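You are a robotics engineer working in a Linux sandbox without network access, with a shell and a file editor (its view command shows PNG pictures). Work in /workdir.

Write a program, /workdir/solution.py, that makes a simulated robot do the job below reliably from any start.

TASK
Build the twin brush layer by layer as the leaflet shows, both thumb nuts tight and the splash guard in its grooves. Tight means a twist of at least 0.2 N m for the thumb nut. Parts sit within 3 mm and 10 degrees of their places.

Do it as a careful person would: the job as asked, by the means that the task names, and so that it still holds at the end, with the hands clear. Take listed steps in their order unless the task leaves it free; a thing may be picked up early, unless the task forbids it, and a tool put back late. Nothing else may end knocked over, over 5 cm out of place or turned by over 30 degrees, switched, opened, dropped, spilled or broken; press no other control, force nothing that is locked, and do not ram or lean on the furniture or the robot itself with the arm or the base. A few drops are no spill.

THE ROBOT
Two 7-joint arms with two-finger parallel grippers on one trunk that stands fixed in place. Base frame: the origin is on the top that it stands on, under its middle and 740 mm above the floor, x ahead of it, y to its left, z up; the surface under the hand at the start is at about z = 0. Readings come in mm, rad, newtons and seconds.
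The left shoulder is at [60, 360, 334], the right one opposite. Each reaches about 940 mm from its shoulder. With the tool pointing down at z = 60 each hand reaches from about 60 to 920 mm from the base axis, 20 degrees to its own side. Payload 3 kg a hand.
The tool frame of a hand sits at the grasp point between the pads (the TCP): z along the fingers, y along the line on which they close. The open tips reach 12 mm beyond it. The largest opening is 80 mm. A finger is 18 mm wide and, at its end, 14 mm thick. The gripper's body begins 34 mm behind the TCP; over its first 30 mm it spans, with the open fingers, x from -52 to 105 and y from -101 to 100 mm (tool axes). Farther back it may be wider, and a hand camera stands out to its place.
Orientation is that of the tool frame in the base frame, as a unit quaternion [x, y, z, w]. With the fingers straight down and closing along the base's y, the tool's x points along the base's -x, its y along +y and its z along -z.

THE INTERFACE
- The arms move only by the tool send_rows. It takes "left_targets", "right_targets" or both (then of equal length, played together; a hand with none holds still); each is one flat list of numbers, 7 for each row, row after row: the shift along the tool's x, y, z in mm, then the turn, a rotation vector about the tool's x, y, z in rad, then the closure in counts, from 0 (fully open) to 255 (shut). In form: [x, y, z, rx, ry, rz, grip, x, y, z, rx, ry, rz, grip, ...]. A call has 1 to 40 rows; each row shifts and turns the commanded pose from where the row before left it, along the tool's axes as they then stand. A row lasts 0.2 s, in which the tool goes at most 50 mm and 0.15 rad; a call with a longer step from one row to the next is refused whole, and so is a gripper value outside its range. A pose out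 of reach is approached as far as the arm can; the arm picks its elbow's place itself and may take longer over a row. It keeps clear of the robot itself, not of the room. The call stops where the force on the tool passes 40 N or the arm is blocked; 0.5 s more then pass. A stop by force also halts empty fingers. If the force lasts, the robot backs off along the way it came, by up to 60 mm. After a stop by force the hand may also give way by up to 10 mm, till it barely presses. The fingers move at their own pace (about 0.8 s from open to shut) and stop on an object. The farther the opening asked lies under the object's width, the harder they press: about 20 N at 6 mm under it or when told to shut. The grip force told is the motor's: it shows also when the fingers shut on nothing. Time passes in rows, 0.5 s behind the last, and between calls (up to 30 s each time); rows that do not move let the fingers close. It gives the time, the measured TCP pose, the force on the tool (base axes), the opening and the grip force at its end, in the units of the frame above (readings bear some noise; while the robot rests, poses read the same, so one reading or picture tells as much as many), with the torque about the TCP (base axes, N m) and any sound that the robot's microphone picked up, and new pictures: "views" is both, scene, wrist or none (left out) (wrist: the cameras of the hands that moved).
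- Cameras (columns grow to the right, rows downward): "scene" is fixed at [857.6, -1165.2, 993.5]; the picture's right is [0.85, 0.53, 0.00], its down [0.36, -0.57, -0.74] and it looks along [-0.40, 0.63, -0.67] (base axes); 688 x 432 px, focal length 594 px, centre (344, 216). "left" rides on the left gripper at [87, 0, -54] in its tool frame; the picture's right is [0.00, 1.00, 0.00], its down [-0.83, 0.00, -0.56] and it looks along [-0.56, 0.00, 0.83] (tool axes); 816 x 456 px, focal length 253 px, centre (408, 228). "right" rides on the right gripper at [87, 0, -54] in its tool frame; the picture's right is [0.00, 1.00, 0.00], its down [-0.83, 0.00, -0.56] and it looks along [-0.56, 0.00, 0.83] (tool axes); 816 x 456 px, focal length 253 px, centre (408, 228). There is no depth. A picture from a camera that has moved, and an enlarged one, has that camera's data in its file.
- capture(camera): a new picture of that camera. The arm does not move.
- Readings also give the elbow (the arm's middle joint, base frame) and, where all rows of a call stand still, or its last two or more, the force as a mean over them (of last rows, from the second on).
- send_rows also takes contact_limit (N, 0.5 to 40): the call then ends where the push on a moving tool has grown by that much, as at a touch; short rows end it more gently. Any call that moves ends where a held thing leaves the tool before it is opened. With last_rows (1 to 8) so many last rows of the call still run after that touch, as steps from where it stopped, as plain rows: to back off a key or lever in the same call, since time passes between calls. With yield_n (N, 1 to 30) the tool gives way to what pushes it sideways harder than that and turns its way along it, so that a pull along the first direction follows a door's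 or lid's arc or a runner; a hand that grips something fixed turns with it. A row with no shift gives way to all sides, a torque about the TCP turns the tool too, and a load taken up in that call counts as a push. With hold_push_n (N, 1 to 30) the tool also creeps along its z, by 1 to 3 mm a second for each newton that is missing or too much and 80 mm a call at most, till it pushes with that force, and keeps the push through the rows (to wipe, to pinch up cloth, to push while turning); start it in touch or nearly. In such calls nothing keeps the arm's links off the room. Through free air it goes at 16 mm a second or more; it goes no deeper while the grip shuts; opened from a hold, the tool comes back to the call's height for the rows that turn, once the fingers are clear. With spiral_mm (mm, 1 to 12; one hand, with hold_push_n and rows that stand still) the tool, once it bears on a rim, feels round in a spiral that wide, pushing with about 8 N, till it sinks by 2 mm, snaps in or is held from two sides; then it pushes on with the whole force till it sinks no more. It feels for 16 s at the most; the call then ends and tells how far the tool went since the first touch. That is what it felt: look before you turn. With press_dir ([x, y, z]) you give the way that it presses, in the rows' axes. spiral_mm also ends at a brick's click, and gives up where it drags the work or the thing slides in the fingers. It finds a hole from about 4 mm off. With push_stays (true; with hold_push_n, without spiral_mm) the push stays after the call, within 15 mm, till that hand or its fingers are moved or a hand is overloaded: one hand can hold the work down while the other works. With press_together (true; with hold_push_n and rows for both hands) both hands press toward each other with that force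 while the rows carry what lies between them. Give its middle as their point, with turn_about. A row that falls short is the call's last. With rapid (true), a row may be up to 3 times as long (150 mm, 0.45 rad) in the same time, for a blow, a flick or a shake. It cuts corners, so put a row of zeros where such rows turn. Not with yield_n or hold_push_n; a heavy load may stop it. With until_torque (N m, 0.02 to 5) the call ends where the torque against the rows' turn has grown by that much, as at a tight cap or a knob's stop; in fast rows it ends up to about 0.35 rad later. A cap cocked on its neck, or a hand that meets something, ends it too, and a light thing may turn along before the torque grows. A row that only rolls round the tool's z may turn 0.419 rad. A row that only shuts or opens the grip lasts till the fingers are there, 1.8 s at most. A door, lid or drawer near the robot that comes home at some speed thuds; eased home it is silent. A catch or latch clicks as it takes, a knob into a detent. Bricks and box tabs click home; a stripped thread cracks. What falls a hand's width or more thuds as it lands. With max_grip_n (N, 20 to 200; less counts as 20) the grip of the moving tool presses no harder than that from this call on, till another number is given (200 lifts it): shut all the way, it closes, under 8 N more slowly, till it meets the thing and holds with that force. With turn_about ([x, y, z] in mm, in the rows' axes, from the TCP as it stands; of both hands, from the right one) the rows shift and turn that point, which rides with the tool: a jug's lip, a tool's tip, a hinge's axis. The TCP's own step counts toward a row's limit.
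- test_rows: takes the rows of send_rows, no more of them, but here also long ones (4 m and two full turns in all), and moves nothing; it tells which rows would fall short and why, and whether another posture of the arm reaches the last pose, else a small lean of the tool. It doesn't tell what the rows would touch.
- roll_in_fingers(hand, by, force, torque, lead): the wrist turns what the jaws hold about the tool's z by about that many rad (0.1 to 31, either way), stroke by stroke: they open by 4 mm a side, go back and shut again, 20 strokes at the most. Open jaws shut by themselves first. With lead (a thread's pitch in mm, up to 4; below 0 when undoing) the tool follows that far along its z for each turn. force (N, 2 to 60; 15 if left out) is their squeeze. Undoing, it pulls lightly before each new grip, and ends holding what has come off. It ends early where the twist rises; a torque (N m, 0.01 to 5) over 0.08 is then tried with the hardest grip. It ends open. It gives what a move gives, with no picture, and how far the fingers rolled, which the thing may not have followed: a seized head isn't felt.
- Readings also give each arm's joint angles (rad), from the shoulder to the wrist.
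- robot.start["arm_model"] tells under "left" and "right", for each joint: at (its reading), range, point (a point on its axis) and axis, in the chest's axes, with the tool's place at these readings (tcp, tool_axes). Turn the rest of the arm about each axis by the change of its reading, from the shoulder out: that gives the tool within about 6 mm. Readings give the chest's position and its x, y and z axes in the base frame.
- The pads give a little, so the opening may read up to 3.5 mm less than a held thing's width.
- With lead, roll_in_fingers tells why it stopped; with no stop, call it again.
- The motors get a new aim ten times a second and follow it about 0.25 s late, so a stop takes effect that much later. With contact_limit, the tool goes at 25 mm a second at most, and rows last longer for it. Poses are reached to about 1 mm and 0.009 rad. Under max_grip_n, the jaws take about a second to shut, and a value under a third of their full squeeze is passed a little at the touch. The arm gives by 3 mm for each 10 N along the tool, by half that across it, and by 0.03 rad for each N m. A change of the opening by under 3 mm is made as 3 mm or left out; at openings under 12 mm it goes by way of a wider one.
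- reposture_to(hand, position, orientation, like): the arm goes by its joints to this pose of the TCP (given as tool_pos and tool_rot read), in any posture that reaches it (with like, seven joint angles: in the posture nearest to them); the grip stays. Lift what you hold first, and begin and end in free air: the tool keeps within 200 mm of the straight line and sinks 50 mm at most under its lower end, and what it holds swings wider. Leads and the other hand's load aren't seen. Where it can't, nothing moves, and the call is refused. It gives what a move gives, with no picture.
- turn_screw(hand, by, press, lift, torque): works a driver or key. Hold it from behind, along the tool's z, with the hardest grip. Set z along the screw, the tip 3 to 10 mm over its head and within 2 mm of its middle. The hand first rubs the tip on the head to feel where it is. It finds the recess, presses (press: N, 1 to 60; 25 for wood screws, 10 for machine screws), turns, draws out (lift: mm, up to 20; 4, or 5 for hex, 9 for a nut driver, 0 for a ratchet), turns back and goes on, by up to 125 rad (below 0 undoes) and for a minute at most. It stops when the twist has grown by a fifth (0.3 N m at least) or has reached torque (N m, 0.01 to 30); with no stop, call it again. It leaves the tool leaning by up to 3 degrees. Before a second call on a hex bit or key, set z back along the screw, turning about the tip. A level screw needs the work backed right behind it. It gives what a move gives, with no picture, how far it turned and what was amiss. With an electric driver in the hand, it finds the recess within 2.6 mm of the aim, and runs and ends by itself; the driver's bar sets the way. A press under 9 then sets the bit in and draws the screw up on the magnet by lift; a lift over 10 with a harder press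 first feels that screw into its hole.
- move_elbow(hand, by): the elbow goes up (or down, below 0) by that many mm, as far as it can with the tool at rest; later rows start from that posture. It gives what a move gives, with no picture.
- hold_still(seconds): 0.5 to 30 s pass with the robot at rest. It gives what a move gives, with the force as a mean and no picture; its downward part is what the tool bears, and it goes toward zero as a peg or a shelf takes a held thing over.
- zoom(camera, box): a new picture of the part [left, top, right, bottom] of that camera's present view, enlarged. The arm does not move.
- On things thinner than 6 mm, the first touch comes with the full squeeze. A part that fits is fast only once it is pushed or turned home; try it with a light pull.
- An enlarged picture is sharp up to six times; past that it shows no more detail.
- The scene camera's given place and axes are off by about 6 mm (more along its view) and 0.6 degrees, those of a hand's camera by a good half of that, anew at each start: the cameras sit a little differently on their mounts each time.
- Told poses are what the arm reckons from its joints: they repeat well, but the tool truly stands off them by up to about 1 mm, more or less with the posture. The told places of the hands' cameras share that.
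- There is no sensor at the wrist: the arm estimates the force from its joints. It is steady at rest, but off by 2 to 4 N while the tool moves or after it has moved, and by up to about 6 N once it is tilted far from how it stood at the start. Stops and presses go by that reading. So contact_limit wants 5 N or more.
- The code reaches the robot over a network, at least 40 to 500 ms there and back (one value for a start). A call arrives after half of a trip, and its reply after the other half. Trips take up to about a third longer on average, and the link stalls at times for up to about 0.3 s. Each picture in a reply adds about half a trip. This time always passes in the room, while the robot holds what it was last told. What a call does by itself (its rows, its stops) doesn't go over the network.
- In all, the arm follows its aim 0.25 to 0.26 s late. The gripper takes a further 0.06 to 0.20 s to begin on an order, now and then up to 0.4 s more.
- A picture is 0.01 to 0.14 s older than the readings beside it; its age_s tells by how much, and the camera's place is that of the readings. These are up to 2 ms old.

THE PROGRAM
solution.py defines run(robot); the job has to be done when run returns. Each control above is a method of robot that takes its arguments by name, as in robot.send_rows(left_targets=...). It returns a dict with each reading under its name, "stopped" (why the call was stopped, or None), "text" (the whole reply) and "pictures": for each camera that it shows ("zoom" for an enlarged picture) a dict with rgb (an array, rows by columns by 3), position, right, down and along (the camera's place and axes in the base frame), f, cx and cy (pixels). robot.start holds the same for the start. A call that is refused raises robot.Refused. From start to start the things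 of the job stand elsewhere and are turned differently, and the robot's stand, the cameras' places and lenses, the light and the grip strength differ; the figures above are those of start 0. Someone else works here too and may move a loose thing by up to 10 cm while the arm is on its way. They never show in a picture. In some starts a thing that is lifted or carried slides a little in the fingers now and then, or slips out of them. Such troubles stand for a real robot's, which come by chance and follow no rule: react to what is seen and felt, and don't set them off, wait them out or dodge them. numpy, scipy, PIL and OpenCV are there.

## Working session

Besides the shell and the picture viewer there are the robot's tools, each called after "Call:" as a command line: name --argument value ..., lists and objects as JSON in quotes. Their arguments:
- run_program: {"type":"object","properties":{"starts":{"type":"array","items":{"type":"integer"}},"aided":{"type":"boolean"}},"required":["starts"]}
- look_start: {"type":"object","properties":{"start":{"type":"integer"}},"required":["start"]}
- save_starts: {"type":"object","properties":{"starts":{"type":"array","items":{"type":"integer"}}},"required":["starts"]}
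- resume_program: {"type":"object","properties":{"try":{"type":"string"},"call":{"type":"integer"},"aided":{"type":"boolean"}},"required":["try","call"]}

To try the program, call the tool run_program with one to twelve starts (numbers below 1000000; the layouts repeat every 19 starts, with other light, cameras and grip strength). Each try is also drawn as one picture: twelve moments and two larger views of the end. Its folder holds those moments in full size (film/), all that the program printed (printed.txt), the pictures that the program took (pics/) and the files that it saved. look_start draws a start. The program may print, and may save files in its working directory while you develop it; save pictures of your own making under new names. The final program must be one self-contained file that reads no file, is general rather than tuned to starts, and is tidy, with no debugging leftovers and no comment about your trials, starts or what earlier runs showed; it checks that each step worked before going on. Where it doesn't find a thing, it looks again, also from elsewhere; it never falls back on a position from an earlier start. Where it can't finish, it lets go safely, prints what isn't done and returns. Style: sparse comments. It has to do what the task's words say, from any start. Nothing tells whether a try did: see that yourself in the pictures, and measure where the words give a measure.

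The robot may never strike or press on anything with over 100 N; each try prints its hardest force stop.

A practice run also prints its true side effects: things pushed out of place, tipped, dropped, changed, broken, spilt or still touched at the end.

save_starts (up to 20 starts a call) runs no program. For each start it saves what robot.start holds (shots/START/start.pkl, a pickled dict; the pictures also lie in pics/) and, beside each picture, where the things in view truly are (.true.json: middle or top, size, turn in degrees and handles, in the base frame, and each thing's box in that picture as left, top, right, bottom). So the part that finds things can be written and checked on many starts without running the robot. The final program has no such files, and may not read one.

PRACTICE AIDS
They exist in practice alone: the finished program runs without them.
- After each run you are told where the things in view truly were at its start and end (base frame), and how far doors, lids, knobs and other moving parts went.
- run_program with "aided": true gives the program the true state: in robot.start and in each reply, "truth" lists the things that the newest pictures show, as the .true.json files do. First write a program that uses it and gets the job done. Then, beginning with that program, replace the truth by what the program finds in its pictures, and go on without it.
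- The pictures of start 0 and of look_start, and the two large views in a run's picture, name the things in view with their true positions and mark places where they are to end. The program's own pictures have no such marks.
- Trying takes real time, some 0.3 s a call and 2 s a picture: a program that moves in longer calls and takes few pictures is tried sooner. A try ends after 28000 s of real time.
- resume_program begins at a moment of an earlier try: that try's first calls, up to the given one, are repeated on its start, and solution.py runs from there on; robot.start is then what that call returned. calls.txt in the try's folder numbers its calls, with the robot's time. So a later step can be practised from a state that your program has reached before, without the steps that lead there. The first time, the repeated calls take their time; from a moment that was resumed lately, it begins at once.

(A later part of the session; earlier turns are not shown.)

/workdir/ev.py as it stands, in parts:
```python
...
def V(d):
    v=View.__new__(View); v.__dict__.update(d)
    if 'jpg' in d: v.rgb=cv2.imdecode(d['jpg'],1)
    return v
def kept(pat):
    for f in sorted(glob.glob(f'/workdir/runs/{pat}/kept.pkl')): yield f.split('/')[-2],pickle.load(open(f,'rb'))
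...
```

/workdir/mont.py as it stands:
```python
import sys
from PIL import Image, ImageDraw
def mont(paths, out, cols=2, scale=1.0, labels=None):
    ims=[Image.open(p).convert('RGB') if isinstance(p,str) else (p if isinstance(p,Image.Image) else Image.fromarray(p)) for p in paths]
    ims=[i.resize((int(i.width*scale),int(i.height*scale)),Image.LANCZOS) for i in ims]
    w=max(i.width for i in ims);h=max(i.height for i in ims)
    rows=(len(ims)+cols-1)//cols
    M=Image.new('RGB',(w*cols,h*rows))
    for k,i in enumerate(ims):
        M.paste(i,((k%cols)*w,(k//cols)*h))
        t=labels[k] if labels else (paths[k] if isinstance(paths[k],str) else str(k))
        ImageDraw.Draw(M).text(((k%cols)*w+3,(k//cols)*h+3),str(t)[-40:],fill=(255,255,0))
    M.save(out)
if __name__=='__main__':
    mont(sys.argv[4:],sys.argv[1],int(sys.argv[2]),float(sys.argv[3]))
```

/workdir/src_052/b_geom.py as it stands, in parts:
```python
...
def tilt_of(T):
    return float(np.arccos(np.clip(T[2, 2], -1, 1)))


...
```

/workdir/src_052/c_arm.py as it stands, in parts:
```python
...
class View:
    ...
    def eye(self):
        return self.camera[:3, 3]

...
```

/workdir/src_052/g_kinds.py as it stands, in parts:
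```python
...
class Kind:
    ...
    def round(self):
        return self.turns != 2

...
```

```bash
cd /workdir; sed -n 361,720p src/i_job.py
```

```text
        self.release()
        self.rise()

    def make_room(self):
        """Moves those things aside that the finished stacks would keep the hand from."""
        now, later = replace(self.bench, loose=[]), replace(self.bench, loose=[], fitted=PARTS[:2 * len(LAYERS)])
        for thing in [thing for thing in self.bench.loose if gap(thing.place, now.base[:3, 3]) < 170]:
            if grasps(self.arm, thing, now) and not grasps(self.arm, thing, later):
                log('MAKE ROOM', thing.kind.name, thing.place)  # dev
                self.take(thing)
                self.put_down()

    # ------------------------------------------------------------ things that the fingers do not get round

    def roomiest(self, thing, ways):
        """Of these ways for the hand at a thing, the one that keeps best clear of tall things."""
        arm, hand, points = self.arm, Hand(self.arm.width), self.bench.obstacles(but=thing)
        points = points[points[:, 2] > 35]

        def worth(way):
            poses = arm.path(way, 20, 0.15, way[0])
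            return min(min(hand.room_from(T, points), 4) - arm.strain(T) - T[2, 2] - 1 if arm.suits(T) else 0 for T in poses)

        way = max(ways, key=worth)
        log('roomiest', worth(way), np.degrees(tilt_of(way[0])))  # dev
        if worth(way) < 0.7:
            raise Trouble(f'the hand has no room at the {thing.kind.name}')
        return way

    def slide(self, way):
        """Comes down on a thing at the start of the way and takes it along under the fingertips."""
        arm = self.arm
        arm.move(shifted(way[0], -6 * UP), step=2, contact_limit=6)
        log('slide', arm.pose[:3, 3], arm.read('ft_force'), arm.shared['readings']['stopped'])  # dev
        for goal in way[1:]:
            arm.move(raised_to(goal, arm.aim[2, 3]), step=6, turn=0.07, hold_push_n=9)
            log('   slid', arm.pose[:3, 3], arm.read('ft_force'), arm.shared['readings']['stopped'])  # dev
            if gap(arm.aim[:3, 3], goal[:3, 3]) > 12:
                break
        self.follow(backed(arm.aim, STAND_OFF), step=20)

    def draw_out(self, thing):
        """Slides a thing into the open."""
        def plan():
            shift = self.bench.way_into_open(thing)
            top = thing.place + thing.kind.half[2] * UP
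            starts = [backed(hand_pose(top + 9 * abs(lean) * UP, yaw) @ pose(rotvec=(0, lean, 0)), FINGER_REACH)
                      for yaw in np.arange(0, 2 * np.pi, np.pi / 8) for lean in (0, 0.3, 0.5, 0.7, -0.3)]
            return shift, self.roomiest(thing, [[T, shifted(T, shift)] for T in starts])

        self.arm.width = 0
        self.travel(backed(plan()[1][0], STAND_OFF))
        if not self.examine(thing, 16):
            raise Trouble(f'the {thing.kind.name} is no longer where it was seen')
        shift, way = plan()
        log('DRAW OUT', thing.kind.name, apply(inverse(self.bench.base), thing.place), self.bench.base[:3, :3].T @ shift)  # dev
        self.travel(backed(way[0], STAND_OFF))
        self.follow(backed(way[0], 30), shifted(way[0], 10 * UP), step=20)
        self.slide(way)
        thing.pose = self.bench.resting(thing.kind, thing.place + shift)

    def rescue(self, guard):
        """Wipes a fallen guard to a ledge and stands it up against that; gives it as it then stands."""
        for _ in range(4):
            ledge = self.bench.ledge(guard)
            x, y, z = apply(inverse(ledge), guard.place)
            turn = wrap(heading(guard.pose[:3, 0]) - heading(ledge[:3, 0]), np.pi)
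            log('fallen guard', np.array([x, y, z]), np.degrees(turn), np.degrees(np.arccos(abs(guard.pose[2, 1]))))  # dev
            if abs(x) < 15 and 0 < y < GUARD_HALF[2] + 25 and z < 5 and abs(turn) < 0.1:
                self.stand_up(guard, ledge @ pose((x, 0, 0)), y + GUARD_HALF[2])
                return guard
            self.wipe(guard, ledge, turn)
            self.survey(GUARD)
            guard = next(thing for thing in self.bench.loose if thing.kind is GUARD)
        raise Trouble('the fallen splash guard does not come to a ledge')

    def wipe(self, guard, ledge, turn):
        """Slides the guard, round the holder if need be, till a long edge lies along the ledge."""
        x, y, z = apply(inverse(ledge), guard.place)
        behind = y + 100 * upper_face(guard.pose) @ ledge[:3, 1] < 0
        aside, near = -CORRIDOR if behind or x < -CORRIDOR else x, GUARD_HALF[2] + 14
        clear = max(y, near + min(30, 70 * abs(turn)))
        stations = [(x, y, turn), (aside, y, turn), (aside, clear, turn), (0, clear, 0), (0, near, 0)]
        self.arm.width = 40
        way = self.roomiest(guard, [[ledge @ hand_pose((x, y, z + FINGER_REACH), yaw + by) for x, y, by in stations]
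                                    for yaw in np.arange(0, 2 * np.pi, np.pi / 6)])
        self.travel(raised_to(way[0], apply(guard.pose, GUARD.corners())[:, 2].max() + 35))
        self.slide(way)

    def stand_up(self, guard, ledge, far_edge):
        """One fingertip pins the flat guard against the ledge and lifts its far edge along an arc till it stands."""
        arm, (_, thick, high) = self.arm, 2 * GUARD_HALF
        arm.width = FULL_OPENING
        ways = [[ledge @ hand_pose((0, out, up), yaw) for out, up in ((high - 25, 14), (-40, high))] for yaw in (0, np.pi)]
        hand = moved_to(inverse(ledge) @ self.roomiest(guard, ways)[0], 0)
        tip = pose((0, np.sign(hand[1, 1]) * FULL_OPENING / 2, FINGER_REACH))

        def tool(out, up=0.7):
            return ledge @ pose((0, out, up), (-0.07, 0, 0)) @ hand @ inverse(tip)

        self.travel(tool(far_edge + 15, 50))
        self.follow(tool(far_edge + 15, 12), tool(far_edge + 15), step=6)
        arm.move(tool(high - 6), step=3)
        wall = apply(inverse(ledge) @ arm.pose, tip[:3, 3])[1] - high
        log('pinned', wall, ledge[:3, :3].T @ arm.read('ft_force'))  # dev
        if wall < -4:
            raise Trouble('the fallen splash guard does not bear against the ledge')
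        arm.move(tool(wall + high + 14), step=3)
        reach = high - 2.5
        arc = [tool(wall + reach * np.cos(a) + 3 * np.sin(a), reach * np.sin(a) + np.cos(a)) for a in np.radians(np.arange(0, 91, 3))]
        self.follow(*arc, tool(wall + 3, high + 10), step=6)
        guard.pose = ledge @ pose((0, wall + thick / 2, high / 2))

    # ------------------------------------------------------------ fitting

    def bring(self, seat, entry, highest):
        """Carries the held thing to the place entry; gives its pose for letting go, over its seat and at most this high."""
        arm, kind, H = self.arm, self.held.kind, self.held.pose
        hand, points = Hand(kind.width + 10, kind.width - 2, 30), self.bench.obstacles()
        options = []
        for yaw in np.arange(0, 2 * np.pi, 2 * np.pi / (kind.turns or 12)):
            for z in np.arange(seat[2, 3], highest + 0.1, 2.0):
                target = raised_to(seat, z) @ level((0, 0, 0), yaw)
                T = self.tool_for(target)
                if T[2, 3] > 105 and arm.suits(T) and hand.room(T, points) > 0.55:
                    room = hand.room(shifted(T, 10 * UP), points)
                    options.append((min(room, 3) - 0.1 * z - 0.25 * arm.turn_to(T) - arm.strain(T), target, T))
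                    break
        for _, target, T in sorted(options, key=lambda option: -option[0]):
            way = self.route(self.tool_for(moved_to(target, entry)), T)
            if way:
                self.follow(*way)
                return target
        raise Trouble(f'the {kind.name} cannot be fitted as it is held')

    def tool_for(self, target):
        return self.bench.base @ target @ inverse(self.held.pose)

    def line_up(self, target):
        """Measures the held thing and brings it to the target, which is in the axes of the kit."""
        self.follow(self.tool_for(target), step=10)
        for _ in range(3):
            H, quality = self.in_hand(self.held.kind, self.held.pose)
            if quality < 0.45:
                raise Trouble(f'the {self.held.kind.name} does not sit well in the fingers')
            before, self.held.pose = self.held.pose, H
            if apart(before, H) < 5:
                return
            self.follow(shifted(self.arm.aim, 10 * UP), shifted(self.tool_for(target), 10 * UP), self.tool_for(target), step=10)

    def lower(self, target, heights, limit):
        """Lowers the held thing over the target through these heights, till it meets something; tells its height."""
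        self.arm.descend(self.tool_for(raised_to(target, 0.0)), heights, limit)
        self.check_hold()
        return (self.arm.pose @ self.held.pose)[2, 3]

    def stack(self, part):
        """Threads the held ring, spacer or bar onto the shafts and lets it slide home."""
        kind, seat_z = part.kind, part.pose[2, 3]
        entry_z, shoulder_z = TIP_Z + kind.half[2] + 12, SHOULDER_Z + kind.half[2]
        target = self.bring(part.pose, (*part.place[:2], entry_z), max(seat_z, SHOULDER_Z + 1))
        heights = [z for z in (entry_z - 4, entry_z - 8, shoulder_z + 16, shoulder_z + 9, shoulder_z + 5) if z > target[2, 3] + 3]
        for attempt in range(4):
            self.line_up(raised_to(target, entry_z))
            if attempt:
                self.measure_base()
            z = self.lower(target, heights + [target[2, 3]], 10 + 3 * attempt)
            if z < max(shoulder_z - 4, seat_z + 2):
                self.release()
                return
        raise Trouble(f'the {kind.name} does not go onto the shaft')

    def screw_on(self, part):
        """Sets the held nut on the thread and turns it down till it is tight."""
        arm, seat, on_tip = self.arm, part.pose, TIP_Z + NUT.half[2]
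        target = self.bring(raised_to(seat, on_tip), (*part.place[:2], on_tip + 14), on_tip)
        for _ in range(3):
            self.line_up(raised_to(target, on_tip + 14))
            if abs(self.held.pose[0, 3]) > 3 or abs(lean_of(self.held.pose)) > 0.07:
                raise Trouble('the thumb nut sits askew in the fingers')
            if self.lower(target, on_tip + np.array([10, 7, 4, 2, -6]), 5) < on_tip:
                break
            self.measure_base()
        else:
            raise Trouble('the thumb nut does not go onto the thread')
        self.held = None
        self.tighten(part)

    def regrip_nut(self, part):
        """Winds the wrist back and grips the nut on its thread anew; tells how far over its seat it stands."""
        arm = self.arm
        arm.grip(NUT.width + 12)
        arm.wind(-STROKE / 2)
        found = self.find_on_base(part, 3, 16)
        if found is None:
            raise Trouble('the thumb nut is not on its thread')
        goal = hand_pose(apply(self.bench.base, found[:3, 3]) + NUT.grip_z * UP, yaw_and_tilt(arm.aim)[0])
        for _ in range(2):
            arm.aim = arm.pose
            if apart(arm.aim, goal) > 0.8:
                arm.go(goal)
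        arm.grip(0, max_grip_n=45)
        log('regrip', (arm.pose - goal)[:3, 3], arm.read('joint angles'), arm.opening, arm.read('finger_force'), arm.read('ft_force'))  # dev
        return found[2, 3] - part.pose[2, 3]

    def tighten(self, part):
        """Turns the nut till it sinks no more, well past the twist asked, then feels whether it resists."""
        heights = []
        for _ in range(20):
            heights.append(self.regrip_nut(part))
            if len(heights) < 4 or heights[-1] > 2 or heights[-4] - heights[-1] > 1.3:
                self.arm.spin(STROKE, THREAD_LEAD * (heights[-1] > 1), until_torque=MOST_TORQUE)
                log('stroke', self.arm.read('joint angles'), self.arm.read('ft_force'), self.arm.shared['readings']['stopped'])  # dev
            elif not self.arm.spin(STROKE, until_torque=NUT_TORQUE + WRIST_FRICTION):
                log('tight', self.arm.read('joint angles'), self.arm.shared['readings']['stopped'])  # dev
                self.arm.grip(NUT.width + 12)
                return
        raise Trouble('the thumb nut does not get tight')

    def slot_in(self, part):
        """Sets one lower corner of the held guard into its groove, against the groove's end, then the other, and lowers it."""
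        seat_z, on_posts = part.pose[2, 3], POST_Z + GUARD_HALF[2]
        entry = (0, GROOVE_Y + 32, on_posts + 14)
        target = self.bring(part.pose, entry, seat_z + 6)
        corner = pose(GUARD_HALF * (np.sign(self.held.pose[0, 0]), 0, -1))
        inward = -np.sign(corner[0, 3]) * target[:3, 0]

        def tipped(depth, inset, angle):
            T = shifted(raised_to(target, on_posts - depth), inset * inward)
            return T @ corner @ pose(rotvec=(0, angle * np.sign(corner[0, 3]), 0)) @ inverse(corner)

        for _ in range(4):
            self.line_up(moved_to(target, entry))
            self.measure_base()
            self.follow(self.tool_for(tipped(-14, 2, 0.05)))
            start = tipped(3.5, 2, 0.05)
            if self.lower(start, start[2, 3] + np.array([11, 7, 0]), 5) < start[2, 3] + 1.5:
                self.arm.move(*(self.tool_for(T) for T in (tipped(3.5, -1, 0.05), tipped(3.5, -1, 0))), step=2, turn=0.01, contact_limit=6)
                log('levelled', (self.arm.pose - self.tool_for(tipped(3.5, -1, 0)))[:3, 3], self.arm.read('ft_force'))  # dev
                if self.lower(target, [on_posts - 8, target[2, 3]], 8) < target[2, 3] + 4:
                    self.release()
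                    return
            self.follow(self.tool_for(raised_to(target, on_posts + 14)), step=10)
        raise Trouble('the splash guard does not go into its grooves')

    # ------------------------------------------------------------ the whole

    def fit(self, part):
        self.fetch(part.kind)
        {NUT: self.screw_on, GUARD: self.slot_in}.get(part.kind, self.stack)(part)
        self.check_off(part)

    def check_off(self, part):
        self.rise()
        if part.kind is NUT:
            self.arm.wind()
        self.untwist()
        if not self.is_seated(part):
            raise Trouble(f'the {part.kind.name} is not on its seat')
        self.bench.fitted.append(part)
        self.measure_base()

    def refit(self, part):
        """After trouble the part may be on its seat, part of the way there or anywhere on the bench."""
        kind, seat_z = part.kind, part.pose[2, 3]
        if part in self.bench.fitted:
            return
        self.travel(self.hub)
        self.measure_base()
        found = self.find_on_base(part, 3, 3 if kind is GUARD else TIP_Z + kind.half[2] - seat_z)
        if found is None:
            self.survey(kind)
            self.fit(part)
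        elif kind is NUT:
            self.arm.width = NUT.width + 12
            self.travel(hand_pose(apply(self.bench.base, found[:3, 3]) + 40 * UP, yaw_and_tilt(self.hub)[0]))
            self.tighten(part)
            self.check_off(part)
        elif found[2, 3] < seat_z + 3:
            self.check_off(part)
        else:
            self.bench.loose.append(Thing(kind, self.bench.base @ found))
            self.take(self.bench.loose[-1])
            self.stack(part)
            self.check_off(part)

    def let_go(self):
        """Ends with an empty, open hand well over the bench."""
        if not self.held and self.arm.read('finger_force') > 8:
            self.arm.grip(self.arm.opening + 12)
        self.rise()
        self.untwist()
        if self.held:
            self.put_back() if self.held.kind is GUARD else self.put_down()
        self.arm.grip(FULL_OPENING)
        self.rise()
        self.arm.wind()

    def persist(self, step, retry, tries=10):
        """Does a step; after any trouble it frees the hand and tries again."""
        for attempt in range(tries):
            try:
                if not attempt:
                    return step()
                self.let_go()
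                return retry()
            except Exception as trouble:
                print(f'Trouble: {trouble}.')
                log('TROUBLE', repr(trouble), self.arm.shared['readings']['time'])  # dev
                if not isinstance(trouble, Trouble): import traceback; traceback.print_exc()  # dev
        raise Trouble('the trouble does not go away')

    def clear_the_way(self):
        self.survey(BAR)
        self.make_room()

    def build(self):
        for arm in (self.idle_arm, self.arm):
            arm.go(raised_to(arm.aim, 400))
        self.idle_arm.go(hand_pose(PARKING, heading(PARKING - self.idle_arm.shoulder) + np.pi))
        self.find_base()
        self.calibrate()
        self.persist(self.clear_the_way, self.clear_the_way)
        for part in PARTS:
            state(self, f'STEP {part.kind.name} {part.place}')  # dev
            self.persist(partial(self.fit, part), partial(self.refit, part))

    def finish(self):
        try:
            self.let_go()
            self.arm.move(raised_to(self.arm.aim, 300))
        except Exception as trouble:
            print(f'Trouble: {trouble}.')
        left = [part.kind.name for part in PARTS[len(self.bench.fitted):]]
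        print('Not fitted: ' + ', '.join(left) + '.' if left else 'The twin brush is built.')


def run(robot):
    robot = Counting(robot)  # dev
    job = Job(robot)
    try:
        job.build()
    except Exception as trouble:
        print(f'Giving up: {trouble}.')
        if not isinstance(trouble, Trouble): import traceback; traceback.print_exc()  # dev
    finally:  # dev
        dump()  # dev
    job.finish()
```

```bash
cd /workdir; cat ev.py src/dev_log.py resume.py x/inject.py lg.sh build.py; ls x runs | head -100
```

```text
import glob,pickle,sys,os,cv2,numpy as np,build
from mont import mont
exec(compile(build.text(True,'FIRST=0'),'core','exec'),globals())
def log(*a): pass
def V(d):
    v=View.__new__(View); v.__dict__.update(d)
    if 'jpg' in d: v.rgb=cv2.imdecode(d['jpg'],1)
    return v
def kept(pat):
    for f in sorted(glob.glob(f'/workdir/runs/{pat}/kept.pkl')): yield f.split('/')[-2],pickle.load(open(f,'rb'))
K={k.name:k for k in(BLUE,YELLOW,SPACER,BAR,NUT,GUARD)}
def overlay(v,model,T,col=(255,0,0),k=1):
    im=cv2.resize(v.rgb,None,fx=k,fy=k,interpolation=cv2.INTER_CUBIC)
    for p in (trace(v,visible(v,model,T),T)[0]+.5)*k-.5: cv2.circle(im,(int(round(p[0]*16)),int(round(p[1]*16))),18,col,-1,cv2.LINE_AA,4)
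    return im
class FakeRobot:
    class Refused(Exception): pass
    def __init__(s,n): s.start=pickle.load(open(f'/workdir/shots/{n}/start.pkl','rb'))
    def test_rows(s,**k): return dict(text='every row is in reach')
import pickle as _pickle
_kept = []
_states = []
_file = None
class Counting:
    def __init__(s, robot, start=None): s._r, s.calls, s.start, s.Refused, s.last = robot, 0, start or robot.start, robot.Refused, robot.start
    def __getattr__(s, name):
        f = getattr(s._r, name)
        def g(**k):
            r = f(**k); s.calls += 1; s.last = r
            if name not in ('send_rows', 'test_rows', 'capture', 'zoom', 'hold_still', 'move_elbow'): log('CALL', s.calls, name, k, words(r))
            if 'leant' in r['text'] or 'force on the tool passed' in r['text'] or 'blocked' in r['text'] or 'thud' in r['text'] or 'crack' in r['text']:
                log('ANOMALY call', s.calls, name, 't', r.get('time'), r.get('right_tool_pos'), r.get('right_joint angles'), words(r))
                if 'leant' in r['text'] or 'force on the tool passed' in r['text']: print('ANOMALY', s.calls, words(r)[-260:])
            return r
        return g
def words(r):
    return ' / '.join(l for l in r['text'].splitlines() if not l.startswith(('left_', 'right_', 'chest', 'time', 'right joints allow', 'left joints allow')))[:700]
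def _fmt(x):
    if isinstance(x, np.ndarray): return '[' + ' '.join('%.1f' % v for v in x.ravel()) + ']'
    if isinstance(x, (float, np.floating)): return '%.2f' % x
    return str(x)
def log(*a):
    global _file
    _file = _file or open('log.txt', 'w')
    print(*map(_fmt, a), file=_file, flush=True)
def keep(tag, views, **more):
    pack = lambda v: {**{k: x for k, x in v.__dict__.items() if k not in ('toned', 'rgb')}, 'jpg': cv2.imencode('.jpg', v.rgb, [cv2.IMWRITE_JPEG_QUALITY, 97, cv2.IMWRITE_JPEG_SAMPLING_FACTOR, cv2.IMWRITE_JPEG_SAMPLING_FACTOR_444])[1]}
    _kept.append(dict(tag=tag, views=[pack(v) for v in views], **more))
def state(J, tag):
    st = J.robot.start
    s = {k: v for k, v in st.items() if k not in ('pictures', 'truth', 'text')}
    s['pictures'] = {n: {k: (np.shape(v) if k == 'rgb' else v) for k, v in p.items()} for n, p in st['pictures'].items()}
    th = lambda t: (t.kind.name, t.pose.copy())
    _states.append(dict(tag=tag, call=J.robot.calls, start=s, mount=J.arm.mount, width=J.arm.width, base=J.bench.base, loose=[th(t) for t in J.bench.loose],
                        fitted=len(J.bench.fitted), held=th(J.held) if J.held else None, holder=J.bench.holder))
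    log('STATE', len(_states) - 1, tag, 'call', J.robot.calls, 't', J.arm.shared['readings']['time'])
def dump():
    _pickle.dump(_states, open('states.pkl', 'wb'))
    _pickle.dump(_kept, open('kept.pkl', 'wb'))
"""python3 resume.py RUN STATE_INDEX|call=N script.py -> dev solution that goes on from a saved state"""
import sys,pickle,base64,zlib,numpy as np,build,os
def slim(start):
    s={k:v for k,v in start.items() if k not in('pictures','truth','text')}
    s['pictures']={n:{k:(v.shape if k=='rgb' else v) for k,v in p.items()} for n,p in start['pictures'].items()}
    return s
def write(state,script):
    blob=base64.b64encode(zlib.compress(pickle.dumps(state))).decode()
    extra=f'''
import base64 as _b, zlib as _z
_S=_pickle.loads(_z.decompress(_b.b64decode("{blob}")))
def restore(robot):
    K={{k.name:k for k in(BLUE,YELLOW,SPACER,BAR,NUT,GUARD)}}
    now=robot.start; s=dict(_S['start']); s['pictures']={{n:{{**p,'rgb':np.zeros(p['rgb'],np.uint8)}} for n,p in s['pictures'].items()}}
    robot=Counting(robot,s); J=Job(robot)
    if 'right_tool_pos' not in now: now=robot.hold_still(seconds=0.5)
    J.arm.shared['readings']=now
    J.arm.aim=J.arm.pose
    J.arm.mount=_S['mount']; J.arm.width=_S['width']
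    th=lambda t:Thing(K[t[0]],t[1])
    J.bench.base=_S['base']; J.bench.loose=[th(t) for t in _S['loose']]; J.bench.fitted=list(PARTS[:_S['fitted']])
    J.held=th(_S['held']) if _S['held'] else None; J.bench.holder=_S.get('holder',next((t[1] for t in _S['loose'] if 'guard' in t[0]),None))
    return J
'''
    open('/workdir/solution.py','w').write(build.text(True,extra+open(script).read()))
if __name__=='__main__':
    run,idx,script=sys.argv[1:4]
    S=pickle.load(open(f'/workdir/runs/{run}/states.pkl','rb'))
    if idx=='list':
        for k,s in enumerate(S): print(k,s['call'],s['tag'])
    else:
        s=S[int(idx)]; print('resume at call',s['call'],s['tag']); write(s,script)
_bring, _rng, _done = Job.bring, np.random.default_rng(), set()
def _inject(self, seat, entry, highest):
    arm, kind, key = self.arm, self.held.kind, len(self.bench.fitted)
    if kind is GUARD or key in _done or _rng.random() > CHANCE or key < FIRST:
        _done.add(key)
        return _bring(self, seat, entry, highest)
    _done.add(key)
    ways = []
    self.follow = lambda *w, **o: ways.append(w)
    try: _bring(self, seat, entry, highest)
    finally: del self.follow
    fine = arm.path(ways[0], 5, 0.05)
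    back = np.cumsum([0] + [np.linalg.norm(a[:3, 3] - b[:3, 3]) for a, b in zip(fine[::-1], fine[-2::-1])])[::-1]
    d = max(0, _rng.uniform(-25, 200))
    k = int(np.argmin(np.abs(back - d)))
    arm.move(*fine[:k:6], fine[k] @ pose(_rng.uniform(-1.5, 1.5, 3)))
    self.held = None; arm.grip(min(80, kind.width + 14))
    r = self.robot.capture(camera='right')
    r2 = self.robot.capture(camera='scene')
    near = {tuple(t['centre']): t for t in r['truth'] + r2['truth'] if kind.name.split()[0] in t['name']}.values()
    kit = lambda t: apply(inverse(self.bench.base), t['centre'])
    near = [t for t in near if np.hypot(*kit(t)[:2]) < 170 and not any(p.kind is kind and np.linalg.norm(kit(t) - p.place) < 4 for p in self.bench.fitted)]
    log('DROP', key, kind.name, 'd', round(d), 'from', apply(inverse(self.bench.base), arm.pose[:3, 3]), 'call', self.robot.calls, '->', [(_fmt(kit(t)), t['tilt']) for t in near])
    state(self, 'DROPPED')
    raise Trouble('injected drop')
Job.bring = _inject
#!/bin/bash
for d in runs/$1_start*; do echo "== $d $(tail -1 $d/printed.txt)"; grep -n -E "TROUBLE|NOT ARR|STOPPED|BLOCKER|ANOMALY|GO FAIL" $d/log.txt | cut -c1-${2:-260}; done
import sys,re
P=['a_head','a_const','b_geom','c_arm','d_fit','e_see','f_models','g_kinds','h_room','i_job']
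def text(dev,extra=''):
    T=[open(f'/workdir/src/{p}.py').read() for p in P]
    if dev: return T[0]+open('/workdir/src/dev_log.py').read()+''.join(T[1:])+'\n'+extra+'\n'
    return ''.join(l for l in ''.join(T).splitlines(True) if not l.rstrip().endswith('# dev'))
if __name__=='__main__':
    open('/workdir/solution.py','w').write(text(sys.argv[1]=='dev','\n'.join(sys.argv[2:])))
runs:
002_start2
003_start2
004_start2
005_start2
006_start2
007_start17
008_start17
009_start1
009_start13
009_start16
009_start4
009_start5
009_start9
010_start4
011_start0
011_start10
011_start12
011_start3
011_start7
011_start8
012_start4
013_start17
013_start5
013_start8
014_start17
014_start5
014_start8
015_start17
015_start5
016_start1
016_start17
016_start4
016_start5
017_start5
018_start5
019_start5
020_start5
021_start5
022_start5
023_start0
023_start1
023_start21
023_start22
023_start25
023_start28
023_start29
023_start30
023_start31
023_start32
023_start35
023_start4
024_start21
025_start31
026_start25
027_start25
028_start25
029_start1
030_start1
031_start4
032_start1
033_start1
033_start11
033_start14
033_start15
033_start18
033_start20
033_start21
033_start23
033_start25
033_start26
033_start36
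033_start6
034_start21
035_start38
035_start40
035_start41
035_start42
035_start43
035_start44
035_start45
035_start46
035_start47
035_start48
035_start50
035_start51
036_start43
037_start43
038_start42
039_start40
040_start40
041_start40
042_start40
043_start40
044_start40
045_start40
046_start40
047_start40
048_start40
049_start40
```

```bash
cd /workdir; cat > s.py <<'E'
from ev import *
ims=[]
for pat in ('052_start54','050_start5'):
  for name,ks in kept(pat):
    ex=[k for k in ks if k['tag']=='examine' and k['kind']=='thumb nut']
    for i,k in enumerate(ex):
        v=V(k['views'][0])
        print(name,i,round(k['quality'],2),k['T'][:3,3].round(1),np.degrees(tilt_of(k['T'])).round(1),v.eye.round(0),v.rgb.shape)
        if k['quality']<0.5 or i==0: ims.append(cv2.resize(v.rgb,(544,304)))
print(len(ims))
ims=ims[:9]
while len(ims)%3: ims.append(ims[0]*0)
cv2.imwrite('v/nut.png',np.vstack([np.hstack(ims[i:i+3]) for i in range(0,len(ims),3)])[...,::-1])
E
python3 s.py; tail -30 runs/052_start54/log.txt | cut -c1-200
```

```text
052_start54 0 0.68 [ 724.3 -540.7   19.4] 0.0 [ 708. -458.  151.] (456, 816, 3)
052_start54 1 0.4 [ 786.  -544.3    6.7] 0.0 [ 753. -627.  142.] (456, 816, 3)
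052_start54 2 0.9 [191.4  69.5  18.5] 0.0 [251. 134. 153.] (456, 816, 3)
052_start54 3 0.46 [ 785.8 -544.3    8.1] 10.6 [ 740. -617.  143.] (456, 816, 3)
052_start54 4 0.39 [ 786.  -543.9    6.7] 0.0 [ 752. -626.  144.] (456, 816, 3)
052_start54 5 0.41 [ 785.9 -544.1    6.5] 0.0 [ 755. -626.  142.] (456, 816, 3)
052_start54 6 0.41 [ 786.2 -544.1    6.6] 0.0 [ 755. -624.  144.] (456, 816, 3)
052_start54 7 0.38 [ 786.2 -544.3    6.9] 0.0 [ 751. -627.  142.] (456, 816, 3)
052_start54 8 0.39 [ 785.2 -543.9    4.5] 0.0 [ 755. -624.  143.] (456, 816, 3)
052_start54 9 0.4 [ 786.  -544.2    6.5] 0.0 [ 753. -625.  144.] (456, 816, 3)
052_start54 10 0.39 [ 785.9 -544.3    6.9] 0.0 [ 751. -626.  142.] (456, 816, 3)
052_start54 11 0.4 [ 786.1 -544.     6.6] 0.0 [ 752. -627.  143.] (456, 816, 3)
052_start54 12 0.41 [ 785.4 -543.6    5.2] 3.0 [ 766. -629.  144.] (456, 816, 3)
050_start5 0 0.8 [ 750.2 -436.2   19.1] 0.0 [ 675. -489.  151.] (456, 816, 3)
050_start5 1 0.78 [240.1   3.7  18.5] 0.0 [152. -82. 123.] (456, 816, 3)
050_start5 2 0.74 [ 493.3 -502.8   18.9] 0.0 [ 415. -456.  151.] (456, 816, 3)
050_start5 3 0.34 [ 484.5 -361.8   14.9] 0.0 [ 503. -452.  151.] (456, 816, 3)
050_start5 4 0.32 [ 484.4 -361.7   14.9] 0.0 [ 503. -451.  151.] (456, 816, 3)
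050_start5 5 0.33 [ 484.2 -361.5   14.7] 0.0 [ 502. -449.  151.] (456, 816, 3)
050_start5 6 0.33 [ 484.3 -361.4   14.8] 0.0 [ 501. -451.  151.] (456, 816, 3)
050_start5 7 0.33 [ 484.4 -361.5   15.4] 0.0 [ 502. -450.  151.] (456, 816, 3)
050_start5 8 0.32 [ 484.1 -361.6   14.9] 0.0 [ 500. -450.  149.] (456, 816, 3)
19
TROUBLE Trouble('the thumb nut is no longer where it was seen') 867.00
base 3 0.80 [-0.1 -0.4] -45.19
on base thumb nut 0.08 [1.9 1.7 11.3]
survey [('thu', 786, -544, 9), ('spl', 284, 36, 59)]
examine thumb nut 0.39 [785.2 -543.9 4.5] 0.00
TROUBLE Trouble('the thumb nut is no longer where it was seen') 895.20
CALL 768 reposture_to {'hand': 'right', 'position': [427.7068680388916, -251.23333392176912, 400.0], 'like': [-0.414, -0.349, 0.002, 2.648, 0.0, 0.843, -0.7854000000000001], 'orientation': [-0.5110219
REPOSTURE [-0.0 -0.6 0.2 2.4 0.1 1.3 -0.9]
base 3 0.79 [0.2 0.2] -45.11
on base thumb nut 0.08 [1.7 1.4 11.9]
survey [('thu', 784, -543, 9), ('spl', 284, 36, 59)]
examine thumb nut 0.40 [786.0 -544.2 6.5] 0.00
TROUBLE Trouble('the thumb nut is no longer where it was seen') 932.00
base 3 0.79 [-0.2 -0.2] -45.23
on base thumb nut 0.08 [1.1 -0.9 13.3]
survey [('thu', 783, -544, 9), ('spl', 284, 36, 59)]
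examine thumb nut 0.39 [785.9 -544.3 6.9] 0.00
TROUBLE Trouble('the thumb nut is no longer where it was seen') 961.70
base 3 0.79 [0.2 0.2] -45.18
on base thumb nut 0.07 [1.7 0.1 11.9]
survey [('thu', 783, -544, 9), ('spl', 284, 36, 59)]
examine thumb nut 0.40 [786.1 -544.0 6.6] 0.00
TROUBLE Trouble('the thumb nut is no longer where it was seen') 991.90
base 3 0.80 [-0.3 -0.5] -45.26
on base thumb nut 0.10 [-0.6 -2.5 15.5]
survey [('thu', 781, -543, 9), ('spl', 284, 36, 59)]
examine thumb nut 0.41 [785.4 -543.6 5.2] 3.03
TROUBLE Trouble('the thumb nut is no longer where it was seen') 1020.70
CALL 868 reposture_to {'hand': 'right', 'position': [427.50708461355475, -251.37846832151018, 400.0], 'like': [-0.414, -0.349, 0.002, 2.648, 0.0, 0.843, -0.7854000000000001], 'orientation': [-0.510929
REPOSTURE [-0.0 -0.6 0.2 2.4 0.1 1.3 -0.9]
```

View /workdir/v/nut.png

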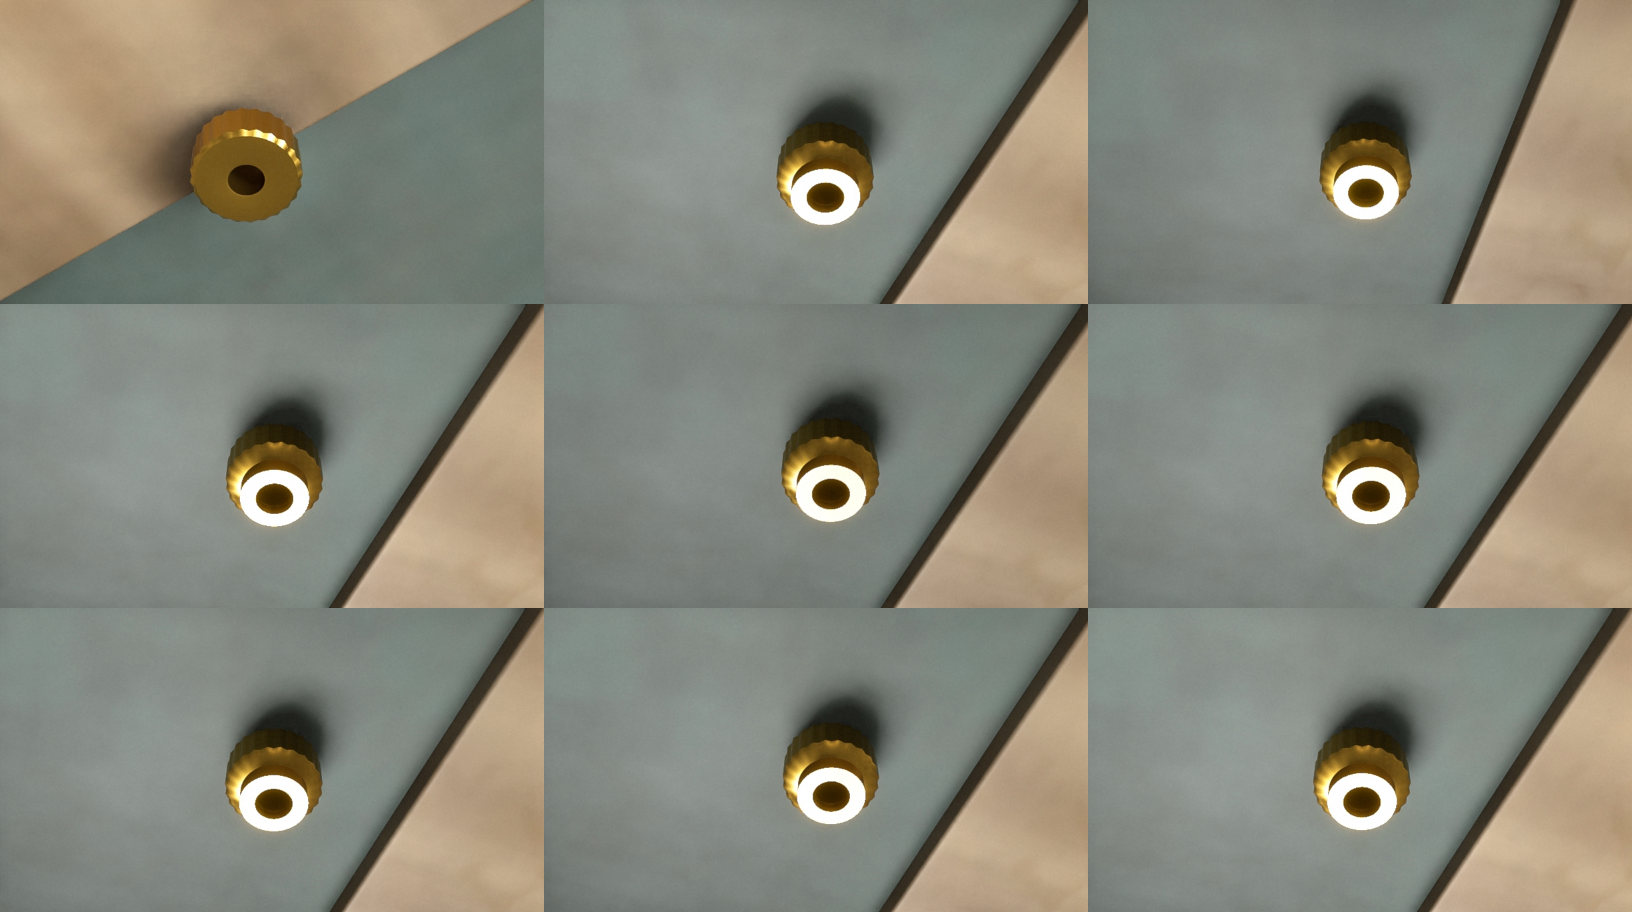

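```bash
cd /workdir; grep -h "^DROP" runs/*/log.txt | sed -e 's/from.*->//' | awk '{print}' | cut -c1-150 | sort -k3,4 | head -120; grep -h "TROUBLE" runs/035_*/log.txt runs/052_*/log.txt runs/033_*/log.txt runs/023_*/log.txt| sed -e 's/ [0-9.]*$//' | sort | uniq -c | sort -rn
```

```text
DROP 58 -32 [('[14.6 127.1 16.0]', 0), ('[29.7 91.1 16.0]', 0)] call 225
DROP 1 0 14 [-121.7 88.6 173.5] [([342.0, -114.0, 11.0], -45.0, 90)] call 67
DROP 2 1 31 [-285.4 82.6 174.4] [([268.0, 33.0, 59.0], -47.0, 0)] call 175
DROP 3 10 32 [-205.9 79.8 169.7] [([332.0, -92.0, 11.0], -47.0, 90)] call 214
DROP -92 10 [('[-123.3 10.3 16.0]', 180)] call 366
DROP 5 12 31 [-177.8 87.7 169.2] [([321.0, -82.0, 11.0], -46.0, 90)] call 359
DROP 1 13 31 [-165.7 83.2 169.0] [([377.0, -27.0, 11.0], -50.0, 90)] call 84
DROP 0 18 31 [-118.3 86.3 166.3] [([398.0, -96.0, 59.0], -46.0, 0)] call 13
DROP 1 18 31 [-119.0 88.7 165.9] [([420.0, -64.0, 11.0], -44.0, 90)] call 60
DROP 64 18 [('[14.8 127.1 16.0]', 0)] call 276
DROP 4 22 31 [-78.9 81.9 163.5] [([424.0, -120.0, 59.0], -45.0, 169)] call 329
DROP -10 52 [('[18.5 118.6 16.0]', 0), ('[-9.3 56.2 32.0]', 0)] call 15
DROP 27 54 [('[19.1 118.8 16.0]', 0), ('[27.2 55.9 32.0]', 0)] call 66
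DROP 0 6 31 [-236.3 95.5 172.1] [([330.0, -72.0, 18.0], -33.0, 91)] call 13
DROP 0 6 31 [-236.5 96.5 172.2] [([331.0, -72.0, 18.0], -30.0, 96)] call 13
DROP 2 6 31 [-235.3 84.5 171.4] [([306.0, -6.0, 59.0], -46.0, 179)] call 193
DROP 0 7 76 [-306.2 93.3 252.3] [([280.0, 34.0, 59.0], -45.0, 4)] call 18
DROP 0 7 76 [-306.3 93.7 252.3] [([190.0, 169.0, 73.0], 86.0, 112)] call 18
DROP 0 7 76 [-306.7 93.6 251.8] [([214.0, 207.0, 7.0], 61.0, 94)] call 18
DROP 3 8 27 [-173.9 82.1 170.1] [([344.0, -117.0, 11.0], -49.0, 90)] call 232
DROP 0 88 [('[0.9 89.7 16.0]', 0)] call 312
DROP 4 9 31 [-206.2 85.4 170.3] [([311.0, -77.0, 11.0], -37.0, 90)] call 285
DROP 0 blue ring d 176  []
DROP 12 blue ring d 61  [('[139.8 29.3 35.0]', 51), ('[151.1 23.6 26.0]', 26)]
DROP 4 blue ring d 35  [('[-26.0 0.8 60.0]', 0)]
DROP 4 blue ring d 36  [('[-145.9 17.9 16.0]', 0)]
DROP 4 blue ring d 9  [('[-25.9 0.8 60.0]', 0)]
DROP 8 blue ring d 1  [('[-25.3 -0.1 88.0]', 0)]
DROP 8 blue ring d 154  [('[132.9 10.6 20.0]', 12)]
DROP 8 blue ring d 83  [('[-162.4 -7.8 16.0]', 0)]
DROP 14 bridge bar d 0  [('[0.2 0.2 127.0]', 0)]
DROP 1 spacer d 155  [('[-23.3 118.2 16.0]', 0), ('[128.2 -21.6 16.0]', 0)]
DROP 1 spacer d 55  [('[123.5 -52.2 16.0]', 180), ('[30.0 134.4 16.0]', 0)]
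DROP 10 spacer d 10  [('[0.0 42.5 43.0]', 90), ('[-2.8 2.9 102.0]', 180)]
DROP 13 spacer d 164  [('[138.1 1.8 16.0]', 0)]
DROP 2 spacer d 39  [('[19.6 117.9 16.0]', 0)]
DROP 2 spacer d 70  [('[39.4 -25.2 40.0]', 31), ('[30.2 133.9 16.0]', 0)]
DROP 5 spacer d 115  [('[49.4 -39.7 32.0]', 0), ('[26.9 55.1 32.0]', 0)]
DROP 5 spacer d 184  [('[165.5 31.5 22.0]', 20), ('[-59.3 106.9 16.0]', 0), ('[-2.1 122.2 16.0]', 0)]
DROP 5 spacer d 3  [('[19.6 117.9 16.0]', 0), ('[26.3 0.5 60.0]', 0)]
DROP 6 spacer d 121  [('[-14.6 50.0 32.0]', 0)]
DROP 6 spacer d 129  [('[97.8 19.5 16.0]', 0), ('[-59.1 106.8 16.0]', 0), ('[-1.9 122.0 16.0]', 0)]
DROP 6 spacer d 42  [('[-7.1 43.7 43.0]', 90), ('[128.2 -21.5 16.0]', 0), ('[-2.2 43.0 43.0]', 90)]
DROP 9 spacer d 1  [('[-13.9 50.5 32.0]', 0), ('[25.5 -0.5 88.0]', 0)]
DROP 9 spacer d 182  [('[49.5 -39.5 32.0]', 0), ('[27.0 55.3 32.0]', 0), ('[-106.8 -40.0 16.0]', 0)]
DROP 15 thumb nut d 44  [('[-25.8 -0.6 147.0]', 0)]
DROP 16 thumb nut d 104  [('[118.0 -33.4 18.0]', 180)]
DROP 11 yellow ring d 0  [('[26.5 1.9 102.0]', 0)]
DROP 11 yellow ring d 99  [('[158.0 0.9 16.0]', 0)]
DROP 3 yellow ring d 149  [('[138.9 -7.3 16.0]', 0), ('[100.4 -62.1 18.0]', 7)]
DROP 3 yellow ring d 157  [('[146.6 20.6 16.0]', 0)]
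DROP 3 yellow ring d 59  [('[144.7 -76.5 16.0]', 0), ('[130.8 7.0 16.0]', 180)]
DROP 7 yellow ring d 11  [('[101.1 -62.0 18.0]', 7)]
DROP 7 yellow ring d 114  [('[130.8 7.0 16.0]', 180), ('[61.2 -96.0 16.0]', 180)]
DROP 7 yellow ring d 128  [('[101.3 -37.2 22.0]', 17)]
DROP 7 yellow ring d 75  [('[99.7 14.1 22.0]', 17)]
     11 TROUBLE Trouble('the thumb nut is no longer where it was seen')
      6 TROUBLE Trouble('no splash guard was found')
      5 TROUBLE the spacer cannot be gripped where it lies
      5 TROUBLE Trouble('the thumb nut left the fingers')
      5 TROUBLE Trouble('the fingers did not close on the blue ring')
      5 TROUBLE Trouble('the blue ring left the fingers')
      4 TROUBLE the spacer left the fingers
      4 TROUBLE the spacer is no longer where it was seen
      4 TROUBLE the blue ring left the fingers
      3 TROUBLE the left arm did not get where it was sent
      3 TROUBLE the blue ring cannot be gripped where it lies
      3 TROUBLE Trouble('the spacer is no longer where it was seen')
      3 TROUBLE Trouble('the fingers did not get round the blue ring')
      3 TROUBLE Trouble('the fingers did not close on the yellow ring')
      3 TROUBLE Trouble('the bridge bar left the fingers')
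      2 TROUBLE the right arm did not get where it was sent
      2 TROUBLE the fingers met something on their way to the spacer
      2 TROUBLE Trouble('the spacer left the fingers')
      2 TROUBLE Trouble('the spacer cannot be gripped where it lies')
      2 TROUBLE Trouble('the fingers did not close on the spacer')
      2 TROUBLE Trouble('the blue ring is no longer where it was seen')
      1 TROUBLE the splash guard left the fingers
      1 TROUBLE the splash guard does not go into its grooves
      1 TROUBLE the fingers met something on their way to the bridge bar
      1 TROUBLE Trouble('the yellow ring left the fingers')
      1 TROUBLE Trouble('the splash guard left the fingers')
```

```bash
cd /workdir; grep -n -E "STATE 1[5-7]|TROUBLE|ANOMALY|survey|gripped" runs/052_start54/log.txt | sed -n 15,40p | cut -c1-220; sed -n 470,520p runs/052_start54/calls.txt | cut -c1-120; cat x/*.py | head -80; ls x
```

```text
132:gripped 56.90 [22.2]
146:gripped 34.10 [21.6]
159:gripped 33.80 [22.1]
172:gripped 56.80 [22.1]
185:gripped 56.60 [22.0]
190:gripped 56.80 [21.8]
203:gripped 33.80 [22.2]
216:gripped 25.40 [22.1]
225:STATE 15 STEP thumb nut [-26.   0. 141.] call 472 t 531.00
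228:gripped 25.40 [22.3]
230:TROUBLE Trouble('the thumb nut left the fingers') 542.30
233:survey [('thu', 191, 68, 18), ('thu', 785, -545, 9), ('spl', 284, 36, 59)]
235:TROUBLE Trouble('the thumb nut is no longer where it was seen') 570.40
238:survey [('thu', 189, 70, 18), ('thu', 786, -544, 9), ('spl', 284, 36, 59)]
241:gripped 25.40 [22.1]
287:STATE 16 STEP thumb nut [ 26.   0. 141.] call 640 t 744.20
289:TROUBLE Trouble('the thumb nut is no longer where it was seen') 748.90
292:survey [('thu', 783, -543, 9), ('spl', 284, 36, 59)]
294:TROUBLE Trouble('the thumb nut is no longer where it was seen') 776.50
297:survey [('thu', 787, -543, 9), ('spl', 284, 36, 59)]
299:TROUBLE Trouble('the thumb nut is no longer where it was seen') 807.50
302:survey [('thu', 786, -543, 9), ('spl', 284, 36, 59)]
304:TROUBLE Trouble('the thumb nut is no longer where it was seen') 837.10
307:survey [('thu', 784, -543, 9), ('spl', 284, 36, 59)]
309:TROUBLE Trouble('the thumb nut is no longer where it was seen') 867.00
312:survey [('thu', 786, -544, 9), ('spl', 284, 36, 59)]
470 531.1 s test_rows
471 531.1 s zoom
472 531.2 s zoom
473 532.6 s test_rows
474 535.1 s send_rows
475 535.2 s zoom
476 535.8 s test_rows
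477 537.0 s send_rows
478 539.1 s send_rows
479 540.0 s send_rows
480 540.8 s send_rows
481 542.3 s send_rows
482 544.0 s send_rows
483 544.1 s test_rows
484 545.7 s send_rows
485 546.5 s send_rows
486 548.0 s send_rows
487 548.1 s test_rows
488 550.7 s send_rows
489 550.7 s zoom
490 550.9 s zoom
491 551.0 s test_rows
492 554.6 s send_rows
493 554.6 s capture
494 554.7 s test_rows
495 556.7 s send_rows
496 556.8 s capture
497 556.9 s test_rows
498 562.4 s send_rows
499 562.5 s capture
500 562.6 s test_rows
501 564.7 s send_rows
502 564.8 s capture
503 566.2 s test_rows
504 570.4 s send_rows
505 570.4 s zoom
506 572.4 s send_rows
507 572.5 s test_rows
508 573.8 s send_rows
509 574.6 s send_rows
510 575.7 s send_rows
511 575.8 s test_rows
512 578.6 s send_rows
513 578.6 s zoom
514 578.8 s zoom
515 578.9 s test_rows
516 582.5 s send_rows
517 582.5 s capture
518 582.6 s test_rows
519 584.8 s send_rows
520 584.8 s capture
def run(robot):
    J = restore(robot); robot = J.robot; arm = J.arm
    J.bench.loose = []
    try:
        J.let_go()
        J.refit(PARTS[17])
        J.finish()
    finally:
        dump()
def run(robot):
    J = restore(robot); robot = J.robot; arm = J.arm
    rng = np.random.default_rng(SEED)
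    def truth():
        return [(t['centre'], t['yaw'], t['tilt']) for t in robot.capture(camera='right')['truth'] if 'guard' in t['name']]
    def again():
        J.travel(J.hub); J.measure_base(); J.survey(GUARD); J.fetch(GUARD)
    def carry_way():
        ways = []
        J.follow = lambda *w, **o: ways.append(w)
        try: J.bring(PARTS[17].pose, (0, GROOVE_Y + 32, POST_Z + GUARD_HALF[2] + 14), 81)
        finally: del J.follow
        return ways[0]
    try:
        J.persist(lambda: J.fetch(GUARD), again)
        for n in range(DROPS):
            poses = arm.path(carry_way(), 10, 0.05)
            k = int(len(poses) * rng.uniform(0, 0.75))
            arm.move(*[poses[i] for i in range(0, k + 1, 4)], poses[k] @ pose((0, rng.uniform(-4, 4), 0), (rng.uniform(-0.1, 0.1), rng.uniform(-0.15, 0.15), 0)))
            J.held = None; arm.grip(16)
            log('DROP', n, k, len(poses), apply(inverse(J.bench.base), arm.pose[:3, 3]), truth(), 'call', robot.calls)
            def first(): raise Trouble('dropped')
            J.persist(first, again, 4)
            log('HELD', J.in_hand(GUARD, J.held.pose)[1], truth())
        J.slot_in(PARTS[17]); J.check_off(PARTS[17])
    except Trouble as t:
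        print('gave up', t)
    finally:
        dump()
    J.finish()
def run(robot):
    J = restore(robot); robot = J.robot; arm = J.arm
    J.persist(lambda: J.fetch(GUARD), lambda: (J.survey(GUARD), J.fetch(GUARD)))
    ledge = J.bench.ledge(Thing(GUARD, J.bench.holder))
    flip = level((0, 0, 0), np.pi * ((arm.pose @ J.held.pose)[:3, 1] @ ledge[:3, 1] < 0))
    T = ledge @ pose((0, 8, 3), (-0.5, 0, 0)) @ pose(50 * UP) @ flip @ inverse(J.held.pose)
    arm.move(shifted(T, 60 * UP), T, step=15)
    J.held = None; arm.grip(80); arm.move(shifted(T, 100 * UP))
    print([(t['centre'], t['yaw'], t['tilt']) for t in robot.capture(camera='right')['truth'] if 'guard' in t['name']], robot.calls)
    dump()
def run(robot):
    J = restore(robot); robot = J.robot; arm = J.arm
    def truth():
        return [(apply(inverse(ledge), t['centre']).round(1).tolist(), t['yaw'], t['tilt']) for t in robot.capture(camera='right')['truth'] if 'guard' in t['name']]
    def shot(n):
        r = robot.zoom(camera='scene', box=[230, 130, 345, 202])
    guard = J.bench.loose[-1]; guard.pose = level((238, -10, 11), -0.75) @ pose(rotvec=(np.pi / 2, 0, 0))
    ledge = J.bench.ledge(guard)
    arm.width = 80
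    hand = hand_pose((0, 0, 0), np.pi)
    if abs(arm.roll(ledge @ hand)) > 1.57: hand = hand_pose((0, 0, 0), 0)
    tip = pose((0, np.sign(hand[1, 1]) * FULL_OPENING / 2, FINGER_REACH))
    def tool(out, up, lean, depth=0.0):
        return ledge @ pose((0, out, up), (-np.radians(lean), 0, 0)) @ hand @ inverse(backed(tip, depth))
    def where(tag):
        print(tag, _fmt(apply(inverse(ledge) @ arm.pose, tip[:3, 3])), _fmt(ledge[:3, :3].T @ arm.read('ft_force')), truth(), words(arm.shared['readings'])[:100])
    L = 4
    arm.move(tool(118, 50, L), tool(118, 14, L)); where('over')
    arm.move(tool(118, -1, L), step=2, contact_limit=5); where('floor')
    floor = apply(inverse(ledge) @ arm.pose, tip[:3, 3])[2]
    arm.move(tool(118, floor, L), tool(104, floor, L), tool(93, floor, L), step=3); where('pressed')
    wall = apply(inverse(ledge) @ arm.pose, tip[:3, 3])[1] - 100
    arm.move(tool(wall + 104, floor, L)); where('back')
    R = 97.5
    arc = [tool(wall + R * np.cos(a) + 3 * np.sin(a), floor * np.cos(a) + R * np.sin(a), L) for a in np.radians(np.arange(0, 91, 3))]
    for k in (0, 10, 20, 26):
        arm.move(*arc[k:{0: 10, 10: 20, 20: 26, 26: 31}[k]]); where(f'arc {k}')
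    shot(0)
    arm.move(tool(wall + 3, 108, L), step=2); where('lifted')
    T = ledge @ pose((0, wall + 2, 96)) @ hand
    arm.width = 30
g1.py
g2.py
g3.py
g4.py
g5.py
inject.py
nut1.py
nut2.py
nut3.py
nut4.py
nut5.py
nut6.py
nut7.py
r1.py
r2.py
r3.py
r4.py
```

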